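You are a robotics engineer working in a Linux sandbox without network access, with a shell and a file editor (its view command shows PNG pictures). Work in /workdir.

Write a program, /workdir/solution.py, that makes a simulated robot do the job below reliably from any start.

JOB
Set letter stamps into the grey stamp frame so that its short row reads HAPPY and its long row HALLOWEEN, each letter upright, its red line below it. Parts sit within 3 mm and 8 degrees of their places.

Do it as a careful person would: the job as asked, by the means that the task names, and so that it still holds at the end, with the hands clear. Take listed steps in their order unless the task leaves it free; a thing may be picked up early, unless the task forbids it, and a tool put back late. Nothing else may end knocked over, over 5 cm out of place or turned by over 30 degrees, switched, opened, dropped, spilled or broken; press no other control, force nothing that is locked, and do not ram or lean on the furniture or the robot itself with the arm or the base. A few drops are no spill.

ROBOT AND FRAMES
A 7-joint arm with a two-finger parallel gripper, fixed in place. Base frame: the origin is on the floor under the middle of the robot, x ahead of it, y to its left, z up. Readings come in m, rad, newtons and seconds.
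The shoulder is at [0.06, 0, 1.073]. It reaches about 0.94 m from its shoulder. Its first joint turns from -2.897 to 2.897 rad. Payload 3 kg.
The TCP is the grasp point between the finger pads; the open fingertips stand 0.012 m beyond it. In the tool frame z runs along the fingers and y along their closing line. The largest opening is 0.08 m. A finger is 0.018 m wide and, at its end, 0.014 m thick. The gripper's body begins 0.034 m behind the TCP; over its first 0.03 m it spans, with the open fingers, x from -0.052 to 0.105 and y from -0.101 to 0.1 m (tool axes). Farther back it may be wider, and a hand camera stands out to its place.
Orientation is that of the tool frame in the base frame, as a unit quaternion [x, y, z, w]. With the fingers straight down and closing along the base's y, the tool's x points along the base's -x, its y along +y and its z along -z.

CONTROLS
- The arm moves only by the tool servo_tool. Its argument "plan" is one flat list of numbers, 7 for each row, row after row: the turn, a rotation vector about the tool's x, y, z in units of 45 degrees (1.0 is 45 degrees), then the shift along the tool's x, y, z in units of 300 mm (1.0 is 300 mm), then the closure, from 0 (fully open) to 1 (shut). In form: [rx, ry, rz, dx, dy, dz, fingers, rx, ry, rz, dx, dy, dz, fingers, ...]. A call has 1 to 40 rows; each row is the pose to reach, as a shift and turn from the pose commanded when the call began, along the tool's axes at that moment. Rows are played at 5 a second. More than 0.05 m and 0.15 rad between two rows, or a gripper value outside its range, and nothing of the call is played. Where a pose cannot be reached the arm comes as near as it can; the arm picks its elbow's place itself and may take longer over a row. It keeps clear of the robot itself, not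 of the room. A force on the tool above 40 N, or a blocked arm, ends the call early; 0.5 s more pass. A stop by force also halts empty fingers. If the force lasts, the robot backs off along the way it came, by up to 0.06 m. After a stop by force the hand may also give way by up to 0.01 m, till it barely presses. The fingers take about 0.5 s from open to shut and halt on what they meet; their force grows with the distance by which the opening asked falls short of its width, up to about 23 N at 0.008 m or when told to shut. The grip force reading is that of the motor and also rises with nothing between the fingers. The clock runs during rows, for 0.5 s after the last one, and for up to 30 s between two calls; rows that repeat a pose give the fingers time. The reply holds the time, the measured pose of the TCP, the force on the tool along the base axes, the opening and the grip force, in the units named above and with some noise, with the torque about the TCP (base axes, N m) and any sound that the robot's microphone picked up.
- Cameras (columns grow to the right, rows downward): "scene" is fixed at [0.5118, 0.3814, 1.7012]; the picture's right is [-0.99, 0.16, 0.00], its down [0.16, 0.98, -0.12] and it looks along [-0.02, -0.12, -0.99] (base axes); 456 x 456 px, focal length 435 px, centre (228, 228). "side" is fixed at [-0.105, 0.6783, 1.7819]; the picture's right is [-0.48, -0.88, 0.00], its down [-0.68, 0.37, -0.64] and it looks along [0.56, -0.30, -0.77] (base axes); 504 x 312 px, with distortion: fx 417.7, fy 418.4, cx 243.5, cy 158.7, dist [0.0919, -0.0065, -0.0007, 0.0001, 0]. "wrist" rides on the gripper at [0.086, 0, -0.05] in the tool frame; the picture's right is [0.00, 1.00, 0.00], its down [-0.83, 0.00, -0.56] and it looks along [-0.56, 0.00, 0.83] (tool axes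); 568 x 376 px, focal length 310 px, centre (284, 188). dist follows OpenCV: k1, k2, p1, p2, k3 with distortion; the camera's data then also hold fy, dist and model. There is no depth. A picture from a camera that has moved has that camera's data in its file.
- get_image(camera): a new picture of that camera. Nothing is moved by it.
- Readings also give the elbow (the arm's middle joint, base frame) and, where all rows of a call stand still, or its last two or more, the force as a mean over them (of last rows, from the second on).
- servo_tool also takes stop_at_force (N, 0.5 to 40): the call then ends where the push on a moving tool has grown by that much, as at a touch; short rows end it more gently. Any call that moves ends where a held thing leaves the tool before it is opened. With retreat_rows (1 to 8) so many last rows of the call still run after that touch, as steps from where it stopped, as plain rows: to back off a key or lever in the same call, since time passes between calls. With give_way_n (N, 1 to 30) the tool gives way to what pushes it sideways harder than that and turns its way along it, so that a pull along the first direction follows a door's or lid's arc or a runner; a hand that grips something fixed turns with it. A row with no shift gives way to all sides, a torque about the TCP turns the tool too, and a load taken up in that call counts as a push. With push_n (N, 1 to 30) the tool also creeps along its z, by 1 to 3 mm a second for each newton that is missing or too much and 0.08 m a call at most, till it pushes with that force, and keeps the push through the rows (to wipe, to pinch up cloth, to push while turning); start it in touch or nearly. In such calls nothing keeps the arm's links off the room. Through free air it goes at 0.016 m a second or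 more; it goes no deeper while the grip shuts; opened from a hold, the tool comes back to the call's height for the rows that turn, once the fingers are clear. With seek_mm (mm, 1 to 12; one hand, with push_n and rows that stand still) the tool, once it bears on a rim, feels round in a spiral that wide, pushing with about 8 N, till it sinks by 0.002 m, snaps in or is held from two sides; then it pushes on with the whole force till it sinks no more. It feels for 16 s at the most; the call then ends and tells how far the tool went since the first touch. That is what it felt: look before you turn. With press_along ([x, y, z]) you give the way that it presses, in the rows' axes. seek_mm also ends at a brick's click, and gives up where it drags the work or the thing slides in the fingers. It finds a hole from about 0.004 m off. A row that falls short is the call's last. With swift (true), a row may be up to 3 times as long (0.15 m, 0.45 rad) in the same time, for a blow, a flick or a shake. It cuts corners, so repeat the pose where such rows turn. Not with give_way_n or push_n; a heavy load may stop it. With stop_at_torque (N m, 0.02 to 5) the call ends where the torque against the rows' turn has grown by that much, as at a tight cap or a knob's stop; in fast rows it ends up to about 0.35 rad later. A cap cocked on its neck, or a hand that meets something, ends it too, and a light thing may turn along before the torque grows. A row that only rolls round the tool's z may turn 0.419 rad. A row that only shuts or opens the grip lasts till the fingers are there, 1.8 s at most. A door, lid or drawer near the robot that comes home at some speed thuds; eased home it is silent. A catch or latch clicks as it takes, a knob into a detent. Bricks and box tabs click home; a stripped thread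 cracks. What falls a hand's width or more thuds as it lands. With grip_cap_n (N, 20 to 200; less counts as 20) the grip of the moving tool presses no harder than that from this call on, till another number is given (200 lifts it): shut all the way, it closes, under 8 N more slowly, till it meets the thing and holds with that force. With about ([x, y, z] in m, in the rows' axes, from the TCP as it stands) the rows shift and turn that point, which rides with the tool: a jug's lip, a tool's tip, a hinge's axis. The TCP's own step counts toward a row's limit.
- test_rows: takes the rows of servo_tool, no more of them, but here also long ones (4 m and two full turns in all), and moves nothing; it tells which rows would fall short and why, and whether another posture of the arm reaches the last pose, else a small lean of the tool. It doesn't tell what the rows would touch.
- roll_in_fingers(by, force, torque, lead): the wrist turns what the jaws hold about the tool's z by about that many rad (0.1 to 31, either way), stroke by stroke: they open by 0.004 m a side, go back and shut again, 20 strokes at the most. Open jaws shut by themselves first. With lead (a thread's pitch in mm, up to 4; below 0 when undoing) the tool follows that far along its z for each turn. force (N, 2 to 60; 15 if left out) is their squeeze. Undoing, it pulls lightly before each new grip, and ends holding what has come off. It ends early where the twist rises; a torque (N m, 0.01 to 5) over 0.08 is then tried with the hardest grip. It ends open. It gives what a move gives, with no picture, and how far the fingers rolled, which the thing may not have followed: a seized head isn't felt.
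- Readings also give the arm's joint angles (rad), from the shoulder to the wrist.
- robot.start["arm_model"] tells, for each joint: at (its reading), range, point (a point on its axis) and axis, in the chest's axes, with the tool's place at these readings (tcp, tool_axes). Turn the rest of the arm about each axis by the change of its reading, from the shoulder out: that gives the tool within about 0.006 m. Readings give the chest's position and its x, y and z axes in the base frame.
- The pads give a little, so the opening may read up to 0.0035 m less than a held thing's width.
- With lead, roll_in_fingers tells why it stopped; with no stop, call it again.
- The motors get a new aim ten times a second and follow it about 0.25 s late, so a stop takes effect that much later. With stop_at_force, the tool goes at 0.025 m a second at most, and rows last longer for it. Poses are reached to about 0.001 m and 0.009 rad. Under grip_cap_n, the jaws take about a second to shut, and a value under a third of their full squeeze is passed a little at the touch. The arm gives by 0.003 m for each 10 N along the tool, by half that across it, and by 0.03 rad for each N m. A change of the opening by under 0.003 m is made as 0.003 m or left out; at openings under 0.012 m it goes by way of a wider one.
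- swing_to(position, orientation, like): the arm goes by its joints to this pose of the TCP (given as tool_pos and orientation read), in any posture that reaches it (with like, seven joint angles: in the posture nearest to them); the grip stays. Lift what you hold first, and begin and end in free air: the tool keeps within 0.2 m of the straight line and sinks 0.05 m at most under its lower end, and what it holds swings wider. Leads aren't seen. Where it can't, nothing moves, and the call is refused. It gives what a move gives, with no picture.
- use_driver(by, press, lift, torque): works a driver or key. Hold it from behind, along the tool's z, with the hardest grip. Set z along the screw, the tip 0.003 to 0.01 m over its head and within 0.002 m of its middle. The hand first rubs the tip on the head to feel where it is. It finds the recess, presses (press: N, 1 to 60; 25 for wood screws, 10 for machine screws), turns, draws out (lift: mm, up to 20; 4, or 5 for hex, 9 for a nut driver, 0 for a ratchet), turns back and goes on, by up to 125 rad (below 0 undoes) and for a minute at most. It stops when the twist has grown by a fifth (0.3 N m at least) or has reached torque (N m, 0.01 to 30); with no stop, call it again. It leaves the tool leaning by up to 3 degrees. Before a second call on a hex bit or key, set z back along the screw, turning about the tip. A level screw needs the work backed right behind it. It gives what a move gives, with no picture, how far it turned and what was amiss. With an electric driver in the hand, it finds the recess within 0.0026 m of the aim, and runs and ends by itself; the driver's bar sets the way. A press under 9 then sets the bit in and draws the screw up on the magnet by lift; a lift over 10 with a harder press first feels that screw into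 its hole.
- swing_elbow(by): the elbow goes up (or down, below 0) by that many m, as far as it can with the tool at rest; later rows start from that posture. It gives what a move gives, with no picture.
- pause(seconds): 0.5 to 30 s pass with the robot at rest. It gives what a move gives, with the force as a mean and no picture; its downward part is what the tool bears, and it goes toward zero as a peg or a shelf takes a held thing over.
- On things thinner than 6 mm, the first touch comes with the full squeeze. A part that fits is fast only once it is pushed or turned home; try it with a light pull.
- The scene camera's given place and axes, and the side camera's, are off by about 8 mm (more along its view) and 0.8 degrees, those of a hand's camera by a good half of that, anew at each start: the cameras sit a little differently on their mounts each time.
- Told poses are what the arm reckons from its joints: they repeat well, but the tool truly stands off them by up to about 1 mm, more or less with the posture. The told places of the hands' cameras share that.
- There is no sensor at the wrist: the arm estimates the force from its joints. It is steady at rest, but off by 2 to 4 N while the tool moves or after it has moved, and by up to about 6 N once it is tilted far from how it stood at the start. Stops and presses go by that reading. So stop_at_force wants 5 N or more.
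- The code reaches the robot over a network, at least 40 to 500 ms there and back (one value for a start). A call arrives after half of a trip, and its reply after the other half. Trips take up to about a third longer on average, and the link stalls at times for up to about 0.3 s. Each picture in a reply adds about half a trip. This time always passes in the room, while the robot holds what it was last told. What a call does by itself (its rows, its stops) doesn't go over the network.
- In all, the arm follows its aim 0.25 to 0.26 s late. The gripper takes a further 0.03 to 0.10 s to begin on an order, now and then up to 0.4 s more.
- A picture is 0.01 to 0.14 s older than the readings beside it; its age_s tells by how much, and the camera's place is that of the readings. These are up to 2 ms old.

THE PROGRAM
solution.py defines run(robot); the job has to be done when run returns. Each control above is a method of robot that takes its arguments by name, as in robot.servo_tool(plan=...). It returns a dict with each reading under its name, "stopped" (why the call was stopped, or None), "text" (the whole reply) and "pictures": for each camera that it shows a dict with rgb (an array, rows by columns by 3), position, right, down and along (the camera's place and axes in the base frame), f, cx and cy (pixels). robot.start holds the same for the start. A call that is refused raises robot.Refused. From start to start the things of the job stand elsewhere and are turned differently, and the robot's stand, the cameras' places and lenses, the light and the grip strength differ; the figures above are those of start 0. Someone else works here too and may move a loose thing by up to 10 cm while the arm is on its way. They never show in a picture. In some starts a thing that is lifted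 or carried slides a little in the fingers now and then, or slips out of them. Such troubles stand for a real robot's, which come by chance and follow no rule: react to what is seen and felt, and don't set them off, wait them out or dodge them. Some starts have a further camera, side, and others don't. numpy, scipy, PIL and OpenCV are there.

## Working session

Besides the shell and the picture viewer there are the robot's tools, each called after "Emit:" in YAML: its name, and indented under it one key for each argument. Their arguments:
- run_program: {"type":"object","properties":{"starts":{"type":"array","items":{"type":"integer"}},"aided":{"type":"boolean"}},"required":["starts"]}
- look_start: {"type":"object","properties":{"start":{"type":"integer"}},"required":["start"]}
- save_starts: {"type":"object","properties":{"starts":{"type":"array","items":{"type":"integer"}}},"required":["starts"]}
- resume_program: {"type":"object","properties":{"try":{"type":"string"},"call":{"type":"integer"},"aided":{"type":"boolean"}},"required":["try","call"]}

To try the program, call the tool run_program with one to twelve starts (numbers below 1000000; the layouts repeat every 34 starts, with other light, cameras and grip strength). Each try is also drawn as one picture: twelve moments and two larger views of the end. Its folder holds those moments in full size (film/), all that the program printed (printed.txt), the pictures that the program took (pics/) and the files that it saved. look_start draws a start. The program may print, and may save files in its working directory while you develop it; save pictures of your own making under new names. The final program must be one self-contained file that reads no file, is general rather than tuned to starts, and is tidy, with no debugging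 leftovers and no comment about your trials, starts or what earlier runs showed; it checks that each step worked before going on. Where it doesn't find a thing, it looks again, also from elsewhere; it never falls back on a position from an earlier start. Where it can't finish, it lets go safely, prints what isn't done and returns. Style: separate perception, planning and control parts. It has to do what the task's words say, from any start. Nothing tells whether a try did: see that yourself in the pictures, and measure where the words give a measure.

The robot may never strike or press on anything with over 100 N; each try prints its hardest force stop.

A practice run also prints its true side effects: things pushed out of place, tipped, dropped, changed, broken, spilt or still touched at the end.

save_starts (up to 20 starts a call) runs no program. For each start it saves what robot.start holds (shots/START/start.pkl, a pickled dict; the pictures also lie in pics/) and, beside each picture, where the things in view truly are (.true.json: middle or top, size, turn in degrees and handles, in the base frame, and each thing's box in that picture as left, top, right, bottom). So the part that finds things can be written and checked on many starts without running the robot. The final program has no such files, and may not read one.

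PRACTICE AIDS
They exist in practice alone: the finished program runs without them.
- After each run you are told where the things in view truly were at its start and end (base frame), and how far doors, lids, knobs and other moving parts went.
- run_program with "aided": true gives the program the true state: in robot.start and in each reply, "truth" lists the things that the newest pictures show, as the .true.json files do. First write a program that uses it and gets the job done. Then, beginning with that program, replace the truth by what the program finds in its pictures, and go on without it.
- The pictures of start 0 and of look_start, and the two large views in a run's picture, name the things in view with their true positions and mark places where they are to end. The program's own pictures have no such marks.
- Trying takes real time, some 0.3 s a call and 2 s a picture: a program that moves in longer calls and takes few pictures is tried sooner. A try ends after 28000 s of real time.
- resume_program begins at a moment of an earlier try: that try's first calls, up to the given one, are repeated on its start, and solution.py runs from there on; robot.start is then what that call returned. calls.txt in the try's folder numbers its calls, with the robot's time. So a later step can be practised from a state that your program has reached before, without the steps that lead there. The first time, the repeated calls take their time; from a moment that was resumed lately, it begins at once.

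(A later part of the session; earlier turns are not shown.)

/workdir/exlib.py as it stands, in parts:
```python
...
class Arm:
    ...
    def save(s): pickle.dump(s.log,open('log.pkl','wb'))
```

View /workdir/v/a.png

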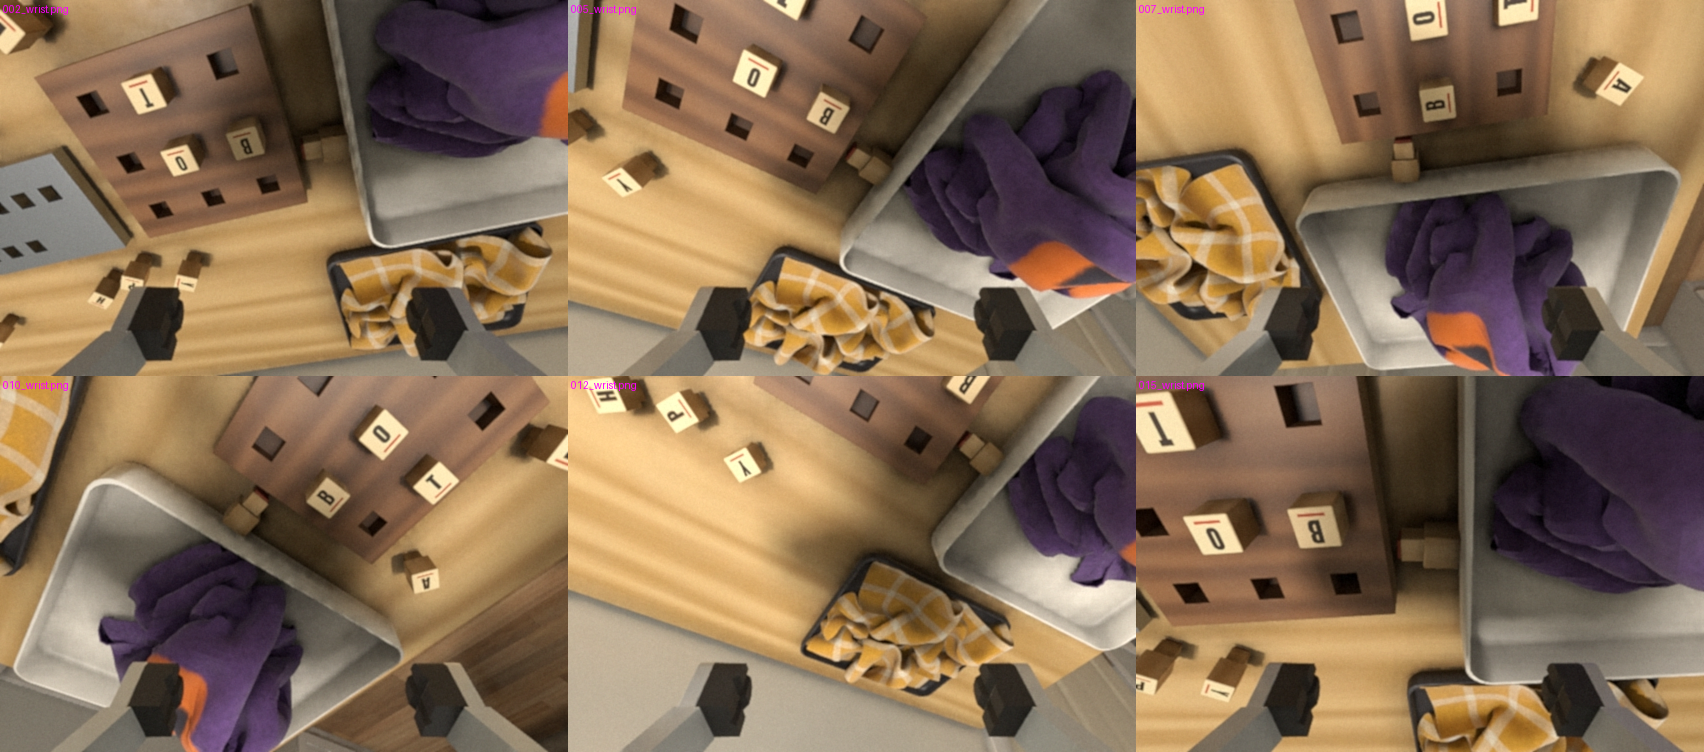

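View /workdir/v/b.png

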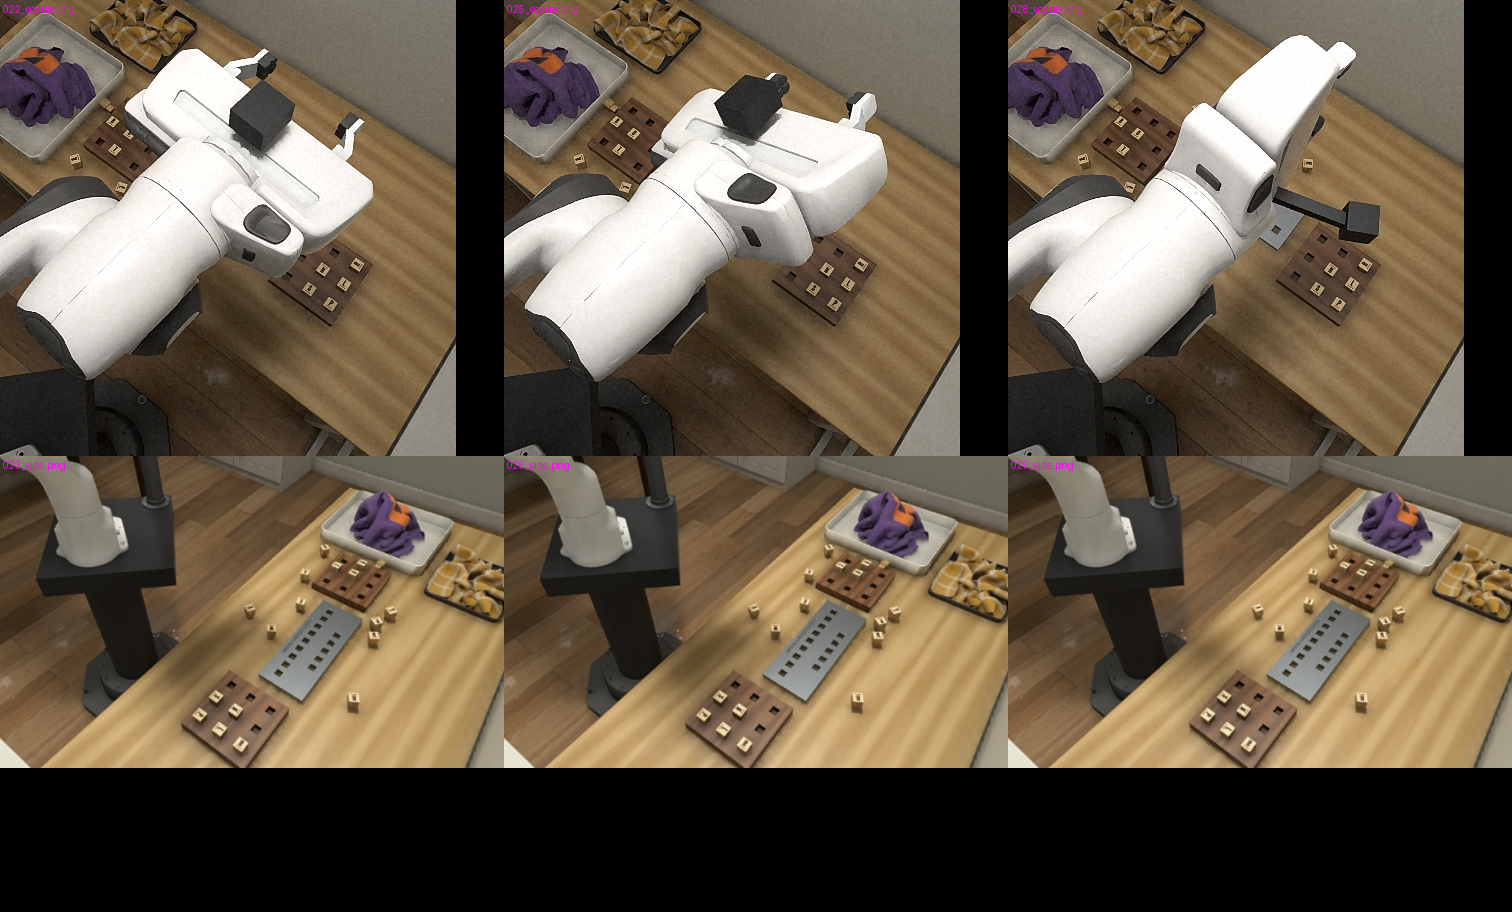

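```bash
cd /workdir; cat > geo.py <<'E'
import numpy as np, cv2, pickle
from scipy.spatial.transform import Rotation as Rot
from scipy.optimize import least_squares
from scipy.ndimage import map_coordinates
def cam(pic,c):
    R=np.array([pic['right'],pic['down'],pic['along']]).T
    u,_,v=np.linalg.svd(R);R=u@v
    return np.array(pic['position'])+R@c[:3],R@Rot.from_rotvec(c[3:6]).as_matrix(),pic['f']*(1+c[6]),pic['cx']-.5,pic['cy']-.5
def proj(C,P):
    q=(P-C[0])@C[1]
    return q[...,:2]/q[...,2:]*C[2]+[C[3],C[4]]
def rect(pic,c,ctr,yaw,w,h,res):
    xs=np.arange(-w/2,w/2,res)+res/2; ys=-(np.arange(-h/2,h/2,res)+res/2)
    X,Y=np.meshgrid(xs,ys)
    P=np.stack([X,Y,0*X],-1)@Rot.from_euler('z',yaw).as_matrix().T+ctr
    uv=proj(cam(pic,c),P).astype(np.float32)
    return cv2.remap(pic['rgb'],uv[...,0],uv[...,1],cv2.INTER_CUBIC)
def model(g):
    pitch,y0,y1,s=g[:4]
    P=[];N=[]
    def sq(cx,cy,a,b,n,m):
        for t in np.linspace(-.6,.6,n) if n<5 else np.linspace(-.95,.95,n):
            for sg in(-1,1): P.append([cx+t*a,cy+sg*b,0]);N.append([1,0,0])
        for t in np.linspace(-.6,.6,m) if m<5 else np.linspace(-.9,.9,m):
            for sg in(-1,1): P.append([cx+sg*a,cy+t*b,0]);N.append([0,1,0])
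    for i in range(9): sq((i-4)*pitch,y0,s/2,s/2,3,3)
    for i in range(5): sq((i-2)*pitch,y1,s/2,s/2,3,3)
    sq(0,0,.135,.052,30,12)
    return np.array(P,float),np.array(N,float)
def world(P,f): return P@Rot.from_euler('z',f[3]).as_matrix().T+f[:3]
def meas(pic,c,f,g,k):
    P,T=model(g);C=cam(pic,c)
    uv=proj(C,world(P,f));t=proj(C,world(P+T*.001,f))-uv;t/=np.linalg.norm(t,axis=1)[:,None];n=t[:,::-1]*[1,-1]
    ok=(uv[:,0]>5)&(uv[:,0]<562)&(uv[:,1]>5)&(uv[:,1]<275)
    s=np.arange(-k,k+.01,.25)
    im=cv2.GaussianBlur(pic['rgb'].astype(np.float32),(0,0),.6)
    def S(o):
        q=(uv[:,None]+n[:,None]*(s+o)[None,:,None]).astype(np.float32)
        return cv2.remap(im,q[...,0],q[...,1],cv2.INTER_CUBIC)
    G=np.linalg.norm(S(.75)-S(-.75),axis=2)
    j=(G*np.exp(-.5*(s/k)**2)).argmax(1)
    W=np.maximum(G-.6*G[np.arange(len(G)),j][:,None],0)*(np.abs(s[None]-s[j][:,None])<1.6)
    d=(W*s).sum(1)/(W.sum(1)+1e-9)
    ok&=G.max(1)>8
    return ok,uv+n*d[:,None],n
if __name__=='__main__':
    L=pickle.load(open('runs/004_start0/log.pkl','rb'))
    pics=[L[i]['pictures']['wrist'] for i in (0,2,3,4,5,6,7,8,9,10,17,18)]
    c=np.array([-.01,0,0,0,0,0,0]);f=np.array([.582,.427,.756,np.radians(-44)]);g=np.array([.026,-.02,.026,.015])
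    # corners picked by eye
    cs={1:[(61,106),(546,106),(481,243),(116,243)],3:[(478,239),(119,239),(59,104),(543,102)],5:[(114,124),(488,123),(450,232),(149,232)],0:[(175,170),(455,147),(459,253),(185,274)]}
    Q=np.array([[.135,-.052,0],[-.135,-.052,0],[-.135,.052,0],[.135,.052,0]])
    r=least_squares(lambda x:np.concatenate([(proj(cam(pics[i],np.r_[x,0]),world(Q,f))-np.array(v)).ravel() for i,v in cs.items()]),c[:6]);c[:6]=r.x;print(c,np.abs(r.fun).max())
    cv2.imwrite('v/a.png',rect(pics[1],c,f[:3],f[3],.3,.12,.0002)[...,::-1])
    for k in (6,4,3,2.5,2.5):
        M=[meas(p,c,f,g,k) for p in pics]
        def res(x):
            W=world(model(x[11:])[0],x[7:11])
            return np.concatenate([((proj(cam(p,x[:7]),W)-m[1])*m[2]).sum(1)[m[0]] for p,m in zip(pics,M)])
        r=least_squares(res,np.r_[c,f,g],loss='cauchy',f_scale=k/5,x_scale=.001);c,f,g=r.x[:7],r.x[7:11],r.x[11:]
        print(k,np.round(c*1000,2),np.round(f,4),np.round(g*1000,2),np.median(np.abs(r.fun)))
    for p in pics:
        ff=f.copy()
        for it in range(3):
            m=meas(p,c,ff,g,2.5);P=model(g)[0]
            r=least_squares(lambda x:((proj(cam(p,c),world(P,x))-m[1])*m[2]).sum(1)[m[0]],ff,loss='cauchy',f_scale=.4,x_scale=.001);ff=r.x
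        print(np.round((ff-f)*1000,2),m[0].sum(),np.median(np.abs(r.fun)).round(2))
    np.save('c0.npy',c)
E
python3 geo.py
```

```text
[-0.00773539  0.0037419  -0.00219108  0.00265025 -0.01005682  0.00253773
  0.        ] 2.918257721809141
6 [-9.63  1.28 -0.89 -7.19 -0.73  2.83  1.29] [ 0.5815  0.4277  0.7558 -0.7669] [ 26.98 -20.15  27.92  14.79] 0.3048751033313739
4 [-9.72  1.21 -0.63 -7.53 -0.2   2.67  0.34] [ 0.5815  0.4278  0.7557 -0.7667] [ 27.02 -20.15  27.95  14.76] 0.2902459673423521
3 [-9.74  1.2  -0.62 -7.59 -0.09  2.66  0.28] [ 0.5815  0.4278  0.7557 -0.7666] [ 27.02 -20.15  27.96  14.75] 0.2857995889893398
2.5 [-9.77  1.18 -0.62 -7.65  0.03  2.66  0.24] [ 0.5815  0.4278  0.7557 -0.7665] [ 27.02 -20.15  27.96  14.75] 0.2841044785278792
2.5 [-9.77  1.18 -0.63 -7.65  0.04  2.66  0.32] [ 0.5815  0.4278  0.7557 -0.7665] [ 27.02 -20.15  27.96  14.75] 0.2836764446116273
[ 0.14 -0.31 -0.11 -0.37] 252 0.13
[ 0.16  0.07 -0.06  0.81] 252 0.16
[ 0.05 -0.23 -0.01 -0.25] 186 0.17
[-0.15 -0.04  0.24 -0.39] 252 0.19
[-0.22  0.09  0.05  0.84] 201 0.25
[-0.14 -0.03 -0.05  0.55] 252 0.13
[-0.16  0.55  0.29  0.94] 186 0.16
[-0.21  0.11 -0.33  1.22] 90 0.21
[ 0.4  -0.02 -0.53 -0.67] 79 0.2
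[ 0.12 -0.05 -0.3  -2.23] 135 0.14
[ 0.17  0.34  0.06 -0.39] 132 0.23
[ 0.15 -0.08  0.11 -2.45] 98 0.27
```

View /workdir/v/a.png

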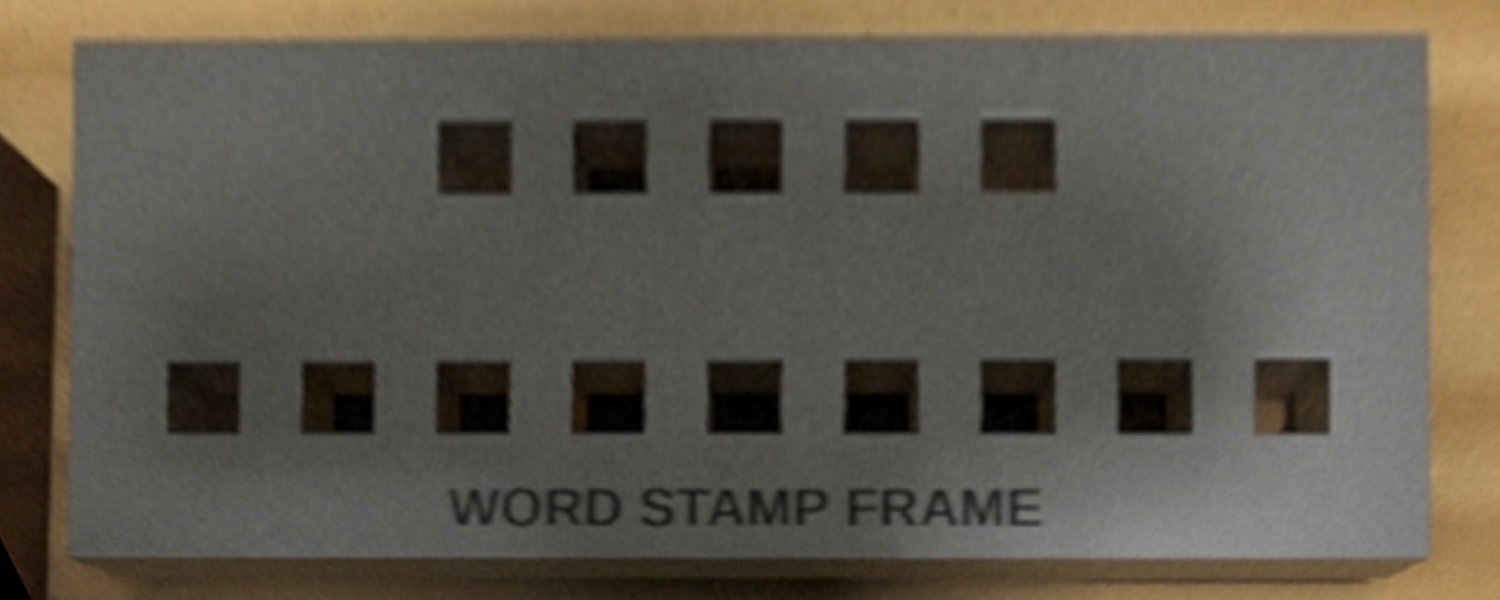

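View /workdir/v/a.png

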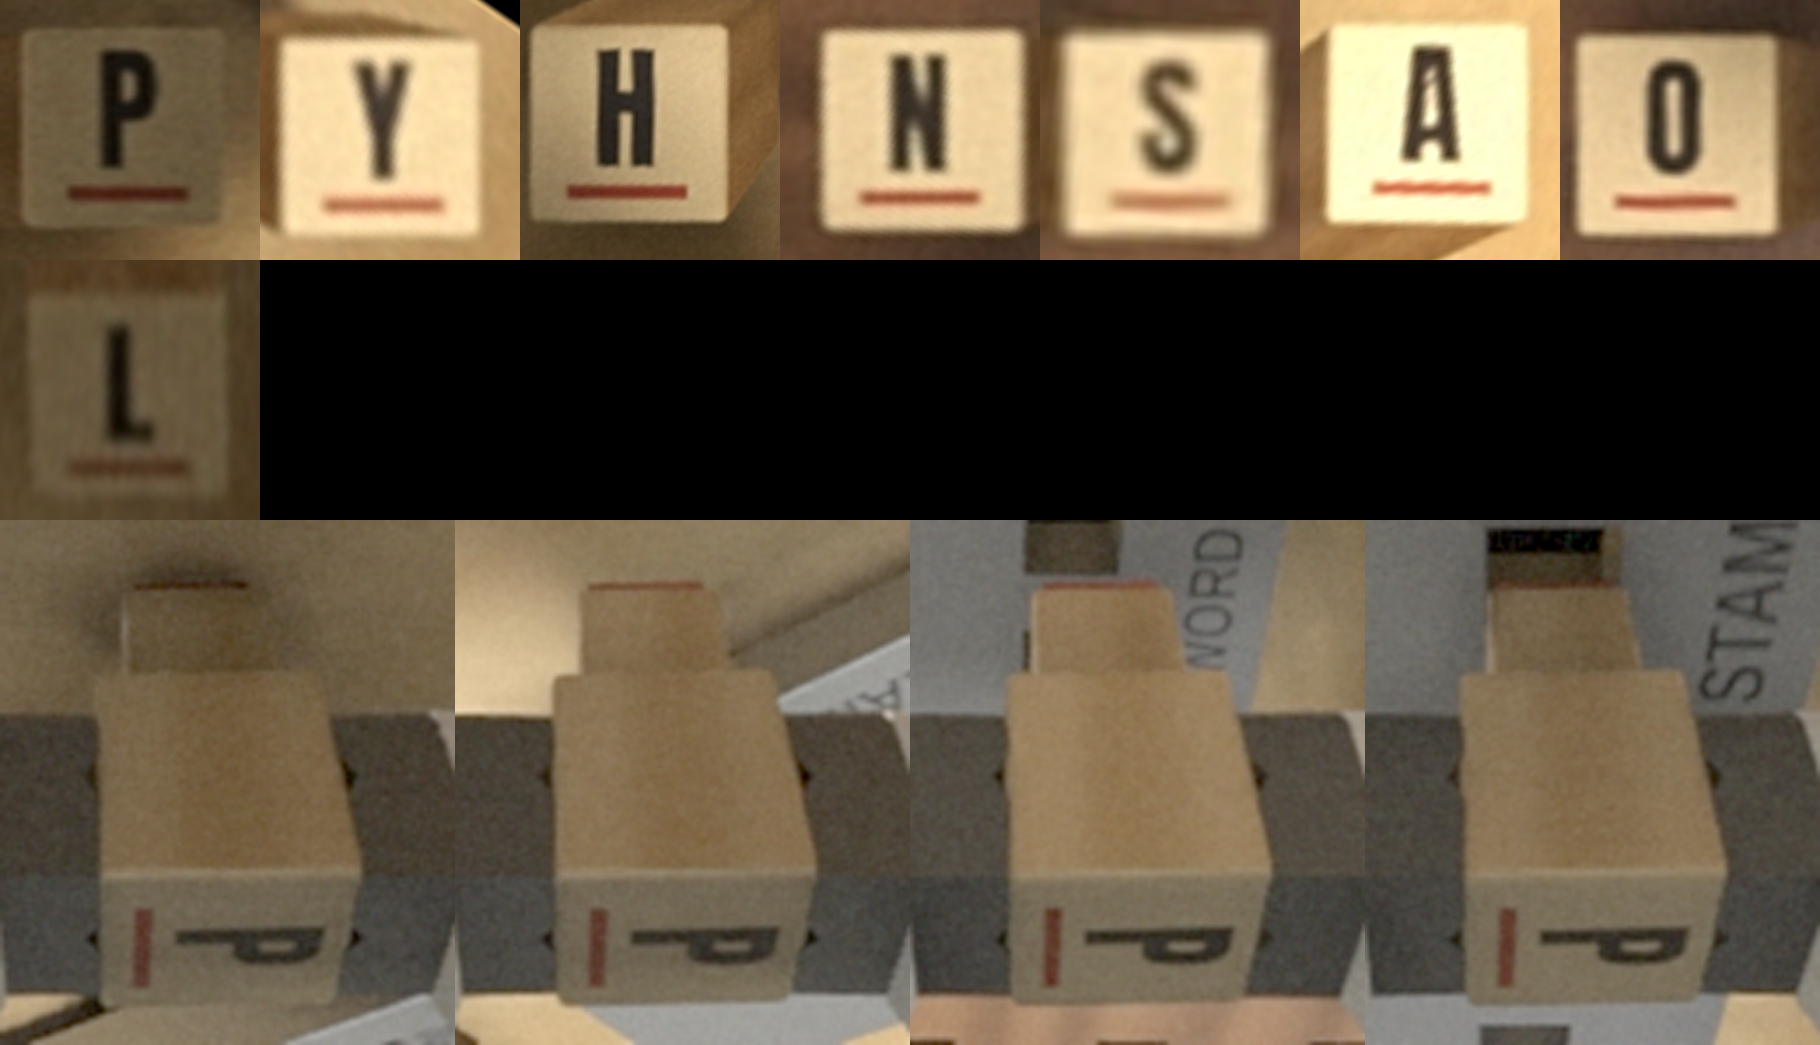

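```bash
cd /workdir; mkdir -p src; cat > src/a_common.py <<'E'
"""Sets letter stamps into the stamp frame so that it reads HAPPY / HALLOWEEN.

Parts: shapes and geometry, perception, planning, control, and the job that ties them together.
Lengths are in metres, angles in radians, and poses are 4 x 4 matrices in the base frame.
"""
from dataclasses import dataclass, field
from functools import cached_property, lru_cache
from itertools import product

import cv2
import numpy as np
from numpy.linalg import inv, norm
from scipy import ndimage
from scipy.optimize import least_squares
from scipy.spatial.transform import Rotation

# ======================================================================================
# Shapes and geometry
# ======================================================================================

SHORT_WORD, LONG_WORD = "HAPPY", "HALLOWEEN"
TEXT = SHORT_WORD + LONG_WORD

MM = 0.001
DEG = np.pi / 180
UP = np.array([0.0, 0.0, 1.0])

# A stamp is a cube (the head) on a narrower shank. Its own frame has the origin in the middle
# of the head, z towards the printed face and y towards the top of the letter.
HEAD = 20 * MM
SHANK_WIDTH = 14 * MM
SHANK_LENGTH = 15 * MM
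FOOT = HEAD / 2 + SHANK_LENGTH
SOCKET_WIDTH = 14.8 * MM


@dataclass(frozen=True, eq=False)
class PlateShape:
    """A slab with sockets. Its own frame has the origin in the middle of its top."""
    half: np.ndarray
    height: float
    sockets: np.ndarray


def socket_row(count, pitch, y):
    return [[(i - (count - 1) / 2) * pitch, y, 0.0] for i in range(count)]


FRAME = PlateShape(np.array([135, 52]) * MM, 16 * MM,
                   np.array(socket_row(len(SHORT_WORD), 27, 28)
                            + socket_row(len(LONG_WORD), 27, -20)) * MM)
RACK = PlateShape(np.array([73, 73]) * MM, 22 * MM,
                  np.vstack([socket_row(3, 47, y) for y in (-47, 0, 47)]) * MM)


def make_pose(position=(0, 0, 0), rotation=None):
    pose = np.eye(4)
    pose[:3, 3] = position
    if rotation is not None:
        pose[:3, :3] = rotation
    return pose


def turn(axis, angle):
    """Rotation matrix about the axis 'x', 'y' or 'z'."""
    i, j = {"x": (1, 2), "y": (2, 0), "z": (0, 1)}[axis]
    matrix = np.eye(3)
    matrix[i, i] = matrix[j, j] = np.cos(angle)
    matrix[j, i] = np.sin(angle)
    matrix[i, j] = -matrix[j, i]
    return matrix


def level_pose(position, yaw):
    return make_pose(position, turn("z", yaw))


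def small_motion(vector):
    """Pose from a shift and a rotation vector."""
    return make_pose(vector[:3], cv2.Rodrigues(np.array(vector[3:6], float))[0])


def place(pose):
    return pose[:3, 3]


def yaw_of(pose):
    return np.arctan2(pose[1, 0], pose[0, 0])


def shifted(pose, shift):
    return make_pose(place(pose) + shift, pose[:3, :3])


def transform(pose, points):
    return np.asarray(points) @ pose[:3, :3].T + place(pose)


def wrap(angle, middle=0.0):
    return (angle - middle + np.pi) % (2 * np.pi) - np.pi + middle


def flat_distance(a, b):
    return norm((np.asarray(a) - b)[..., :2], axis=-1)


def box_distance(points, half):
    """Signed distance from points to a box about the origin."""
    excess = np.abs(points) - half
    return norm(np.maximum(excess, 0), axis=-1) + np.minimum(excess.max(axis=-1), 0)


@dataclass(eq=False)
class Plate:
    shape: PlateShape
    pose: np.ndarray

    @property
    def sockets(self):
        return transform(self.pose, self.shape.sockets)

    def outside(self, points):
        """How far points are beyond the plate's outline, seen from above."""
        return box_distance(transform(inv(self.pose), points)[..., :2], self.shape.half)


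E
cat > src/b_view.py <<'E'
# ======================================================================================
# Perception: cameras and edges
# ======================================================================================

def told_pose(picture):
    axes = np.array([picture["right"], picture["down"], picture["along"]], float).T
    left, _, right = np.linalg.svd(axes)
    return make_pose(picture["position"], left @ right)


def blurred(image, sigma):
    return cv2.GaussianBlur(image, (0, 0), sigma)


def disc(radius):
    return cv2.getStructuringElement(cv2.MORPH_ELLIPSE, (2 * int(round(radius)) + 1,) * 2)


def sample(image, pixels, interpolation=cv2.INTER_LINEAR):
    """Values of an image at an array of (column, row); zero outside it."""
    flat = np.asarray(pixels, np.float32).reshape(-1, 2)
    width = min(len(flat), 4096)
    rows = np.pad(flat, ((0, -len(flat) % width), (0, 0))).reshape(-1, width, 2)
    values = cv2.remap(image, rows, None, interpolation).reshape(-1, *image.shape[2:])
    return values[:len(flat)].reshape(np.shape(pixels)[:-1] + image.shape[2:])


def peaks(score, floor, radius, count):
    """(row, column) of the strongest local maxima."""
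    rows, columns = np.nonzero((score >= cv2.dilate(score, disc(radius))) & (score > floor))
    order = np.argsort(-score[rows, columns])[:count]
    return list(zip(rows[order], columns[order]))


class Grid:
    """A raster on the x-y plane of a pose, centred on it: columns run along x, rows along y."""

    def __init__(self, pose, half, cell):
        self.pose, self.cell = pose, cell
        self.middle = np.round(np.broadcast_to(half, 2) / cell).astype(int)
        self.size = tuple(2 * self.middle + 1)

    def point(self, row, column):
        x, y = (column - self.middle[0]) * self.cell, (row - self.middle[1]) * self.cell
        return transform(self.pose, np.stack([x, y, np.zeros_like(x)], axis=-1))

    def pixel(self, points):
        return transform(inv(self.pose), points)[..., :2] / self.cell + self.middle

    @cached_property
    def points(self):
        return self.point(*np.indices(self.size[::-1]))


class View:
    """A picture with its camera. `correction` leads from the told camera pose to the true one."""

    def __init__(self, picture, correction):
        self.rgb = np.asarray(picture["rgb"], np.float32)
        self.told = told_pose(picture)
        self.correction = correction
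        self.lens = np.array([[picture["f"], 0, picture["cx"] - 0.5],
                              [0, picture["f"], picture["cy"] - 0.5], [0, 0, 1]])
        self.clear = np.zeros(self.rgb.shape[:2], np.float32)
        self.clear[2:-2, 2:-2] = 1

    @property
    def pose(self):
        return self.told @ self.correction

    @cached_property
    def log(self):
        """Log colour, in which a shadow is a mere offset."""
        return np.log(self.rgb + 12)

    @cached_property
    def smooth(self):
        return blurred(self.rgb, 0.6)

    def project(self, points):
        rays = transform(inv(self.pose), points) @ self.lens.T
        return rays[..., :2] / np.maximum(rays[..., 2:], 1e-3)

    def at_height(self, point, z):
        """The point at height z on the line of sight through `point`."""
        eye = place(self.pose)
        return eye + (point - eye) * (z - eye[2]) / (point[2] - eye[2])

    def sees(self, points):
        return sample(self.clear, self.project(points)) > 0.99

    def hide(self, corners, margin):
        """Marks what lies behind a convex body as unseen."""
        hull = cv2.convexHull(np.round(self.project(corners)).clip(-9999, 9999).astype(np.int32))
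        cv2.fillConvexPoly(self.clear, hull, 0)
        cv2.polylines(self.clear, [hull], True, 0, 2 * margin + 1)

    def resolution(self, pose):
        """Pixels per millimetre across lines along the pose's y and x axes."""
        pixels = self.project(transform(pose, [[0, 0, 0], [MM, 0, 0], [0, MM, 0]]))
        steps = pixels[1:] - pixels[0]
        return abs(np.linalg.det(steps)) / (norm(steps, axis=1)[::-1] + 1e-9)

    def rectify(self, image, grid):
        to_camera = (inv(self.pose) @ grid.pose)[:3, [0, 1, 3]]
        to_plane = np.diag([grid.cell, grid.cell, 1.0])
        to_plane[:2, 2] = -grid.middle * grid.cell
        return cv2.warpPerspective(image, self.lens @ to_camera @ to_plane, grid.size,
                                   flags=cv2.INTER_LINEAR | cv2.WARP_INVERSE_MAP)

    def edge_pixels(self, points, directions):
        """Pixels and picture normals of points on straight edges."""
        pixels = self.project(points)
        along = self.project(points + MM * directions) - pixels
        along /= norm(along, axis=-1, keepdims=True) + 1e-9
        return pixels, along[..., ::-1] * [1, -1]


class EdgeMatch:
    """For points on a model's edges, the nearest strong edges in a view within `reach` pixels."""

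    def __init__(self, view, pose, points, directions, reach):
        pixels, normals = view.edge_pixels(transform(pose, points), directions @ pose[:3, :3].T)
        steps = np.arange(-reach - 0.75, reach + 0.76, 0.25)
        lines = pixels[:, None] + normals[:, None] * steps[:, None]
        along = normals[:, None, ::-1] * [1, -1]
        colour = sum(sample(view.smooth, lines + k * along, cv2.INTER_CUBIC)
                     for k in (-1.5, 0, 1.5)) / 3
        steps = steps[3:-3]
        level = colour.mean(axis=(1, 2))[:, None] + 12
        contrast = norm(colour[:, 6:] - colour[:, :-6], axis=2) / level
        best = np.argmax(contrast * np.exp(-0.5 * (steps / reach) ** 2), axis=1)
        strength = contrast[np.arange(len(best)), best]
        weight = np.maximum(contrast - 0.6 * strength[:, None], 0)
        weight *= np.abs(steps - steps[best, None]) < 1.6
        offset = (weight * steps).sum(axis=1) / (weight.sum(axis=1) + 1e-9)
        self.visible = sample(view.clear, lines[:, [0, -1]]).min(axis=1) > 0.99
        self.found = self.visible & (strength > 0.06)
        self.view, self.points, self.normals = view, points[self.found], normals[self.found]
        self.pixels = (pixels + normals * offset[:, None])[self.found]

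    def errors(self, pose):
        pixels = self.view.project(transform(pose, self.points))
        return ((pixels - self.pixels) * self.normals).sum(axis=1)

    def agreeing(self, pose, tolerance=0.8):
        """Which of the model's points lie on a picture edge."""
        agree = self.found.copy()
        agree[self.found] = np.abs(self.errors(pose)) < tolerance
        return agree


def softened(errors, scale):
    """Residuals whose squares add up to a Cauchy loss."""
    return np.sign(errors) * np.sqrt(np.log1p((errors / scale) ** 2))


def solve(residuals, count):
    """Least squares from zero for `count` unknowns of the order of a thousandth."""
    def in_thousandths(x):
        return residuals(x * 1e-3)
    return least_squares(in_thousandths, np.zeros(count), ftol=1e-4, max_nfev=20).x * 1e-3


E
cat > src/c_plates.py <<'E'
# ======================================================================================
# Perception: the frame and the racks
# ======================================================================================

def masked_correlation(image, valid, template, weight):
    """Normalised correlation over the valid pixels, lowered where much is unseen."""
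    def total(picture, kernel):
        return cv2.filter2D(picture, -1, kernel, borderType=cv2.BORDER_CONSTANT)
    weight = weight / weight.sum()
    seen = np.maximum(total(valid, weight), 1e-3)
    mean_i = total(image * valid, weight) / seen
    mean_t = total(valid, template * weight) / seen
    spread_i = total(image * image * valid, weight) / seen - mean_i ** 2
    spread_t = mean_t - mean_t ** 2
    shared = total(image * valid, template * weight) / seen - mean_i * mean_t
    score = shared / np.sqrt((np.maximum(spread_i, 0) + 2e-3) * np.maximum(spread_t, 0.05))
    return score * np.clip(seen / 0.5, 0, 1)


def plate_cue(view, shape):
    """A picture that is high on such a plate: the frame is grey, the racks dark red-brown."""
    red, green, blue = np.moveaxis(view.log, 2, 0)
    return blue - red if shape is FRAME else 2 * (red - green) - 0.4 * green


@lru_cache
def plate_template(shape, cell):
    points = Grid(np.eye(4), shape.half + 14 * MM, cell).points
    inside = box_distance(points[..., :2], shape.half) < 0
    to_socket = np.abs(points[:, :, None] - shape.sockets).max(axis=3).min(axis=2)
    if shape is FRAME:
        template, weight = inside & (to_socket > SOCKET_WIDTH / 2), 1 + (to_socket < HEAD / 2)
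    else:
        template, weight = inside, to_socket > 0.8 * HEAD
    return template.astype(np.float32), weight.astype(np.float32)


def search_plates(view, shape, centre, half, yaws, cell, count=1):
    """The best places for a level plate within `half` of `centre`, as (score, Plate)."""
    cue, found = plate_cue(view, shape), []
    pixels_per_cell = view.resolution(make_pose(centre)).mean() * cell / MM
    cue = blurred(cue, max(0.4 * pixels_per_cell, 0.3))
    for yaw in yaws:
        grid = Grid(level_pose(centre, yaw), shape.half + 14 * MM + half, cell)
        valid = (view.rectify(view.clear, grid) > 0.99).astype(np.float32)
        score = masked_correlation(view.rectify(cue, grid), valid, *plate_template(shape, cell))
        found += [(score[peak], Plate(shape, level_pose(grid.point(*peak), yaw)))
                  for peak in peaks(score, 0.2, 5, count)]
    best = []
    for score, plate in sorted(found, key=lambda entry: -entry[0]):
        if all(other.outside(place(plate.pose)) > shape.half.min() * 0.8 for _, other in best):
            best.append((score, plate))
    return best[:count]


def search_plate_near(view, plate, half):
    """The best (score, Plate) close to an expected plate."""
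    yaws = yaw_of(plate.pose) + np.arange(-6, 6.1, 1.5) * DEG
    found = search_plates(view, plate.shape, place(plate.pose), half, yaws, 1.5 * MM)
    return found[0] if found else (0.0, plate)


def plates_in_overview(view, shape, heights, count):
    """Plates anywhere in a wide view, with their tops at one of the heights, best first."""
    yaws = np.arange(0, 360 if shape is FRAME else 90, 10) * DEG
    rough = []
    for z in heights:
        centre = view.at_height(transform(view.pose, UP), z)
        rough += search_plates(view, shape, centre, 0.5, yaws, 6 * MM, count)
    rough.sort(key=lambda entry: -entry[0])
    fine = [search_plate_near(view, plate, 15 * MM) for _, plate in rough[:count]]
    return [plate for score, plate in sorted(fine, key=lambda entry: -entry[0]) if score > 0.6]


def rectangle_edges(centre, half, fractions_x, fractions_y):
    """Rows of (point, direction) along the sides of a level rectangle."""
    x, y = centre[:2]
    return ([[x + f * half[0], y + side * half[1], 0, 1, 0, 0]
             for side in (-1, 1) for f in fractions_x]
            + [[x + side * half[0], y + f * half[1], 0, 0, 1, 0]
               for side in (-1, 1) for f in fractions_y])


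@lru_cache
def frame_edges():
    rows = rectangle_edges((0, 0), FRAME.half, np.linspace(-0.96, 0.96, 36),
                           np.linspace(-0.9, 0.9, 16))
    for socket in FRAME.sockets:
        rows += rectangle_edges(socket, [SOCKET_WIDTH / 2] * 2, (-0.55, 0, 0.55), (-0.55, 0, 0.55))
    return np.hsplit(np.array(rows, float), 2)


def fit_frame(view, pose, slack=3 * MM):
    """Refines the frame's pose on its edges. Gives the pose and the share of edges that agree."""
    def moved(x):
        return pose @ level_pose(x[:3], x[3])
    change = np.zeros(4)
    widest = max(2.5, view.resolution(pose).max() * slack / MM)
    for reach in (widest, max(widest / 2, 2.5), 2.5):
        match = EdgeMatch(view, moved(change), *frame_edges(), reach)
        change += solve(lambda x: np.r_[softened(match.errors(moved(change + x)), reach / 5),
                                        (change + x) / [slack, slack, slack, 10 * slack]], 4)
    agree, crosswise = match.agreeing(moved(change)), frame_edges()[1][:, 1] > 0
    share = min(agree[part].sum() / max(match.visible[part].sum(), 12)
                for part in (crosswise, ~crosswise))
    return moved(change), share


def calibrate_camera(views, poses):
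    """The hand camera's correction and the frame's pose, from the frame as seen in each view."""
    matches = [EdgeMatch(view, pose, *frame_edges(), 4) for view, pose in zip(views, poses)]

    def apply(x):
        for view in views:
            view.correction = small_motion(x[:6])
        return poses[0] @ level_pose(x[6:9], x[9])

    def residuals(x, scale):
        frame = apply(x)
        errors = np.concatenate([match.errors(frame) for match in matches])
        return np.r_[softened(errors, scale) * scale, x[:6] / 0.005]
    state = np.zeros(10)
    for scale in (30, 2):
        state += solve(lambda x: residuals(state + x, scale), 10)
    for reach in (4, 2.5):
        matches = [EdgeMatch(view, apply(state), *frame_edges(), reach) for view in views]
        state += solve(lambda x: residuals(state + x, reach / 4), 10)
    return small_motion(state[:6]), apply(state)


E
cat > build.sh <<'E'
cat src/[a-y]_*.py > lib.py
E
sh build.sh; cat > t2.py <<'E'
from lib import *
import pickle,json,time
for s in range(34):
    d=pickle.load(open(f'shots/{s}/start.pkl','rb'))
    T=json.load(open(f'shots/{s}/pics/000_scene.true.json'))['things'][0]
    v=View(d['pictures']['scene'],np.eye(4));t=time.time()
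    P=plates_in_overview(v,FRAME,np.arange(.6,.95,.08),3)
    if not P: print(s,'none');continue
    sc=search_plate_near(v,P[0],.01)[0]
    flip=search_plate_near(v,Plate(FRAME,P[0].pose@level_pose((0,0,0),np.pi)),.01)[0]
    p,sh=fit_frame(v,P[0].pose,.012)
    p,sh=fit_frame(v,p,.012)
    z=p[2,3]-.002
    rough=search_plates(v,RACK,v.at_height(transform(v.pose,UP),z),.5,np.arange(0,90,10)*DEG,.006,4)
    R=[search_plate_near(v,r[1],.015) for r in rough]
    print(s,len(P),'%.2f %.2f'%(sc,flip),np.round((place(p)-T['centre']-[0,0,.008])*1000),round(yaw_of(p)/DEG-T['yaw'],1),'%.2f'%sh,[(round(float(a),2),np.round(transform(inv(p),place(b.pose))[:2]*1000).astype(int).tolist()) for a,b in R],'%.1fs'%(time.time()-t))
E
python3 t2.py
```

```text
0 2 0.87 0.71 [3. 5. 7.] 0.1 1.00 [(0.74, [-229, -37]), (0.63, [258, -43]), (0.55, [-453, -34]), (0.56, [92, -332])] 3.8s
1 3 0.90 0.72 [ 5.  8. -8.] -0.1 1.00 [(0.58, [-252, -31]), (0.56, [-469, -12]), (0.53, [-7, -747]), (0.56, [255, 7])] 3.7s
2 2 0.92 0.71 [ -7. -10.  -2.] 0.8 1.00 [(0.57, [-240, -33]), (0.64, [426, -369]), (0.47, [647, -368]), (0.68, [360, -537])] 4.0s
3 3 0.86 0.72 [-9.  0.  4.] 0.1 1.00 [(0.65, [-249, -14]), (0.67, [253, -23]), (0.67, [492, -297]), (0.55, [137, -538])] 3.5s
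4 3 0.91 0.72 [  4. -15.  -5.] 0.1 1.00 [(0.7, [-239, -29]), (0.57, [447, -321]), (0.61, [293, -32]), (0.47, [-353, -366])] 3.6s
5 3 0.87 0.72 [15.  2.  5.] -0.4 1.00 [(0.67, [232, -9]), (0.59, [-264, -25]), (0.6, [-546, -436]), (0.55, [-507, -53])] 3.5s
6 2 0.90 0.73 [ 3.  5. -8.] 0.4 1.00 [(0.66, [-238, -12]), (0.69, [443, -305]), (0.63, [-442, -11]), (0.48, [262, -13])] 3.6s
7 3 0.83 0.70 [ 12. -13.  -1.] 0.2 1.00 [(0.63, [-236, -55]), (0.54, [245, -33]), (0.57, [-503, -107]), (0.45, [193, -775])] 3.6s
8 3 0.88 0.72 [-9. 15. -0.] -0.5 1.00 [(0.78, [452, -322]), (0.5, [247, -30]), (0.52, [-242, -13]), (0.66, [292, -498])] 3.6s
9 3 0.90 0.72 [ 1. -0.  4.] -0.0 1.00 [(0.65, [-284, -38]), (0.39, [-65, -688]), (0.6, [265, -293]), (0.52, [-526, -58])] 3.5s
10 3 0.89 0.73 [ 9.  8. -7.] -0.4 1.00 [(0.67, [408, -331]), (0.55, [-249, -28]), (0.62, [268, -35]), (0.55, [-289, -371])] 3.5s
11 3 0.90 0.72 [-5. 10. -2.] 0.8 1.00 [(0.61, [-262, -5]), (0.59, [234, -37]), (0.49, [15, -850]), (0.55, [-516, -21])] 3.4s
12 1 0.78 0.65 [ 1.  9. -9.] -0.4 0.87 [(0.63, [-292, -409]), (0.51, [176, -678]), (0.6, [-498, -72]), (0.47, [428, -491])] 3.5s
13 3 0.90 0.72 [ 19.   1. -11.] -0.9 1.00 [(0.59, [-261, -3]), (0.54, [237, -29]), (0.51, [109, -474]), (0.51, [-326, -277])] 3.2s
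14 3 0.90 0.70 [-17.   5.  -0.] 1.0 1.00 [(0.59, [-465, -54]), (0.52, [-240, -44]), (0.57, [-478, -350]), (0.5, [251, -496])] 3.4s
15 3 0.83 0.69 [18.  1. -5.] 0.7 0.94 [(0.68, [-230, -29]), (0.67, [12, -531]), (0.55, [248, -42]), (0.62, [239, -335])] 3.5s
16 3 0.87 0.73 [ 11. -15. -13.] -0.2 1.00 [(0.59, [-230, -38]), (0.61, [-453, -33]), (0.35, [-18, -612]), (0.47, [253, -62])] 3.5s
17 3 0.85 0.71 [  8.   6. -14.] 0.6 1.00 [(0.65, [-258, -10]), (0.6, [379, -594]), (0.61, [-224, -472]), (0.61, [-515, -71])] 3.6s
18 3 0.90 0.72 [ 1. -7.  3.] -0.4 1.00 [(0.61, [-10, -458]), (0.63, [-408, 244]), (0.62, [-265, 18]), (0.55, [-477, 48])] 3.4s
19 2 0.88 0.72 [-12.   7.  11.] 0.9 1.00 [(0.68, [248, -15]), (0.65, [-274, -28]), (0.54, [-505, -33]), (0.49, [294, -472])] 3.5s
20 2 0.89 0.72 [-14.  -5.   1.] 0.1 1.00 [(0.65, [-251, -29]), (0.64, [371, -385]), (0.66, [-321, -510]), (0.5, [207, -68])] 3.7s
21 3 0.90 0.72 [ 1. 14.  6.] -0.7 1.00 [(0.66, [-244, -32]), (0.62, [241, -32]), (0.51, [440, 256]), (0.51, [246, -322])] 3.8s
22 2 0.90 0.71 [1. 8. 9.] -0.5 1.00 [(0.57, [240, -14]), (0.48, [-236, -33]), (0.44, [-503, -44]), (0.57, [-186, -423])] 3.7s
23 3 0.88 0.72 [13. -8. -4.] 0.2 1.00 [(0.41, [-618, -86]), (0.59, [-741, -232]), (0.55, [-222, -38]), (0.53, [254, -30])] 3.6s
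24 3 0.89 0.72 [ 1. -9. -1.] -0.3 1.00 [(0.7, [-244, -1]), (0.67, [96, -772]), (0.49, [-483, 31]), (0.66, [-262, -877])] 3.6s
25 3 0.86 0.72 [ -6.   4. -16.] 0.0 1.00 [(0.65, [399, -317]), (0.59, [-296, -5]), (0.66, [251, -24]), (0.51, [-378, -464])] 3.5s
26 3 0.90 0.72 [ 21.  -1. -12.] -0.8 1.00 [(0.58, [-234, -24]), (0.58, [-473, -22]), (0.57, [245, -15]), (0.6, [305, -326])] 3.6s
27 3 0.86 0.72 [ 5. 14. -4.] -0.5 1.00 [(0.76, [-448, -22]), (0.68, [-211, -524]), (0.7, [-229, -23]), (0.58, [271, -32])] 3.4s
28 3 0.90 0.72 [ 12. -17.   7.] 0.3 1.00 [(0.71, [-249, -6]), (0.56, [-340, -597]), (0.54, [-492, 11]), (0.52, [253, -47])] 3.4s
29 3 0.89 0.72 [ 10. -14.  -6.] -0.1 1.00 [(0.64, [-262, -102]), (0.63, [248, -5]), (0.59, [-462, -117]), (0.54, [476, -223])] 3.2s
30 2 0.92 0.72 [-4.  7.  5.] -0.4 1.00 [(0.59, [-242, -34]), (0.71, [-160, -421]), (0.43, [237, -29]), (0.47, [-8, -367])] 3.3s
31 2 0.86 0.70 [-6. -2. 16.] 0.5 1.00 [(0.72, [-249, -14]), (0.7, [521, -493]), (0.44, [230, 6]), (0.46, [436, 5])] 3.6s
32 3 0.84 0.72 [-5.  3. -9.] -0.7 1.00 [(0.37, [-475, -653]), (0.61, [-239, 22]), (0.59, [-479, 47]), (0.68, [-407, 250])] 3.5s
33 3 0.89 0.72 [-15.  -1.  -0.] -0.1 1.00 [(0.63, [406, -341]), (0.59, [-282, -33]), (0.66, [370, -510]), (0.57, [-301, -322])] 3.6s
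```

```bash
cd /workdir; cat > t3.py <<'E'
from lib import *
import pickle,json,time
rows=[]
for s in (2,8,12,22,30):
    d=pickle.load(open(f'shots/{s}/start.pkl','rb'))
    T=json.load(open(f'shots/{s}/pics/000_scene.true.json'))['things'][0]
    v=View(d['pictures']['scene'],np.eye(4))
    F=Plate(FRAME,level_pose(T['centre'],T['yaw']*DEG))
    g=Grid(F.pose,np.array([.6,.4]),.0025)
    L=v.rectify(blurred(v.log,1),g); o=F.outside(g.points)
    t=np.median(L[(o>.02)&(o<.1)],axis=0); D=L-t
    a=(D[...,0]-D[...,1]); b=D[...,1]-D[...,2]
    G=lambda x:np.repeat(np.clip(x,0,255)[...,None],3,2)
    rows.append(np.hstack([v.rectify(v.rgb,g),G(128+a*600),G(128+b*300),G(200+D[...,1]*120)]))
    print(s,np.exp(t)-12)
cv2.imwrite('v/a.png',np.vstack(rows)[...,::-1].astype(np.uint8))
E
python3 t3.py
```

```text
2 [178.07928 136.93358  89.52678]
8 [156.59407 135.17459  98.14497]
12 [171.65297 150.04073 116.77855]
22 [170.07195  137.8799    92.377884]
30 [149.45686  122.079025  83.53353 ]
```

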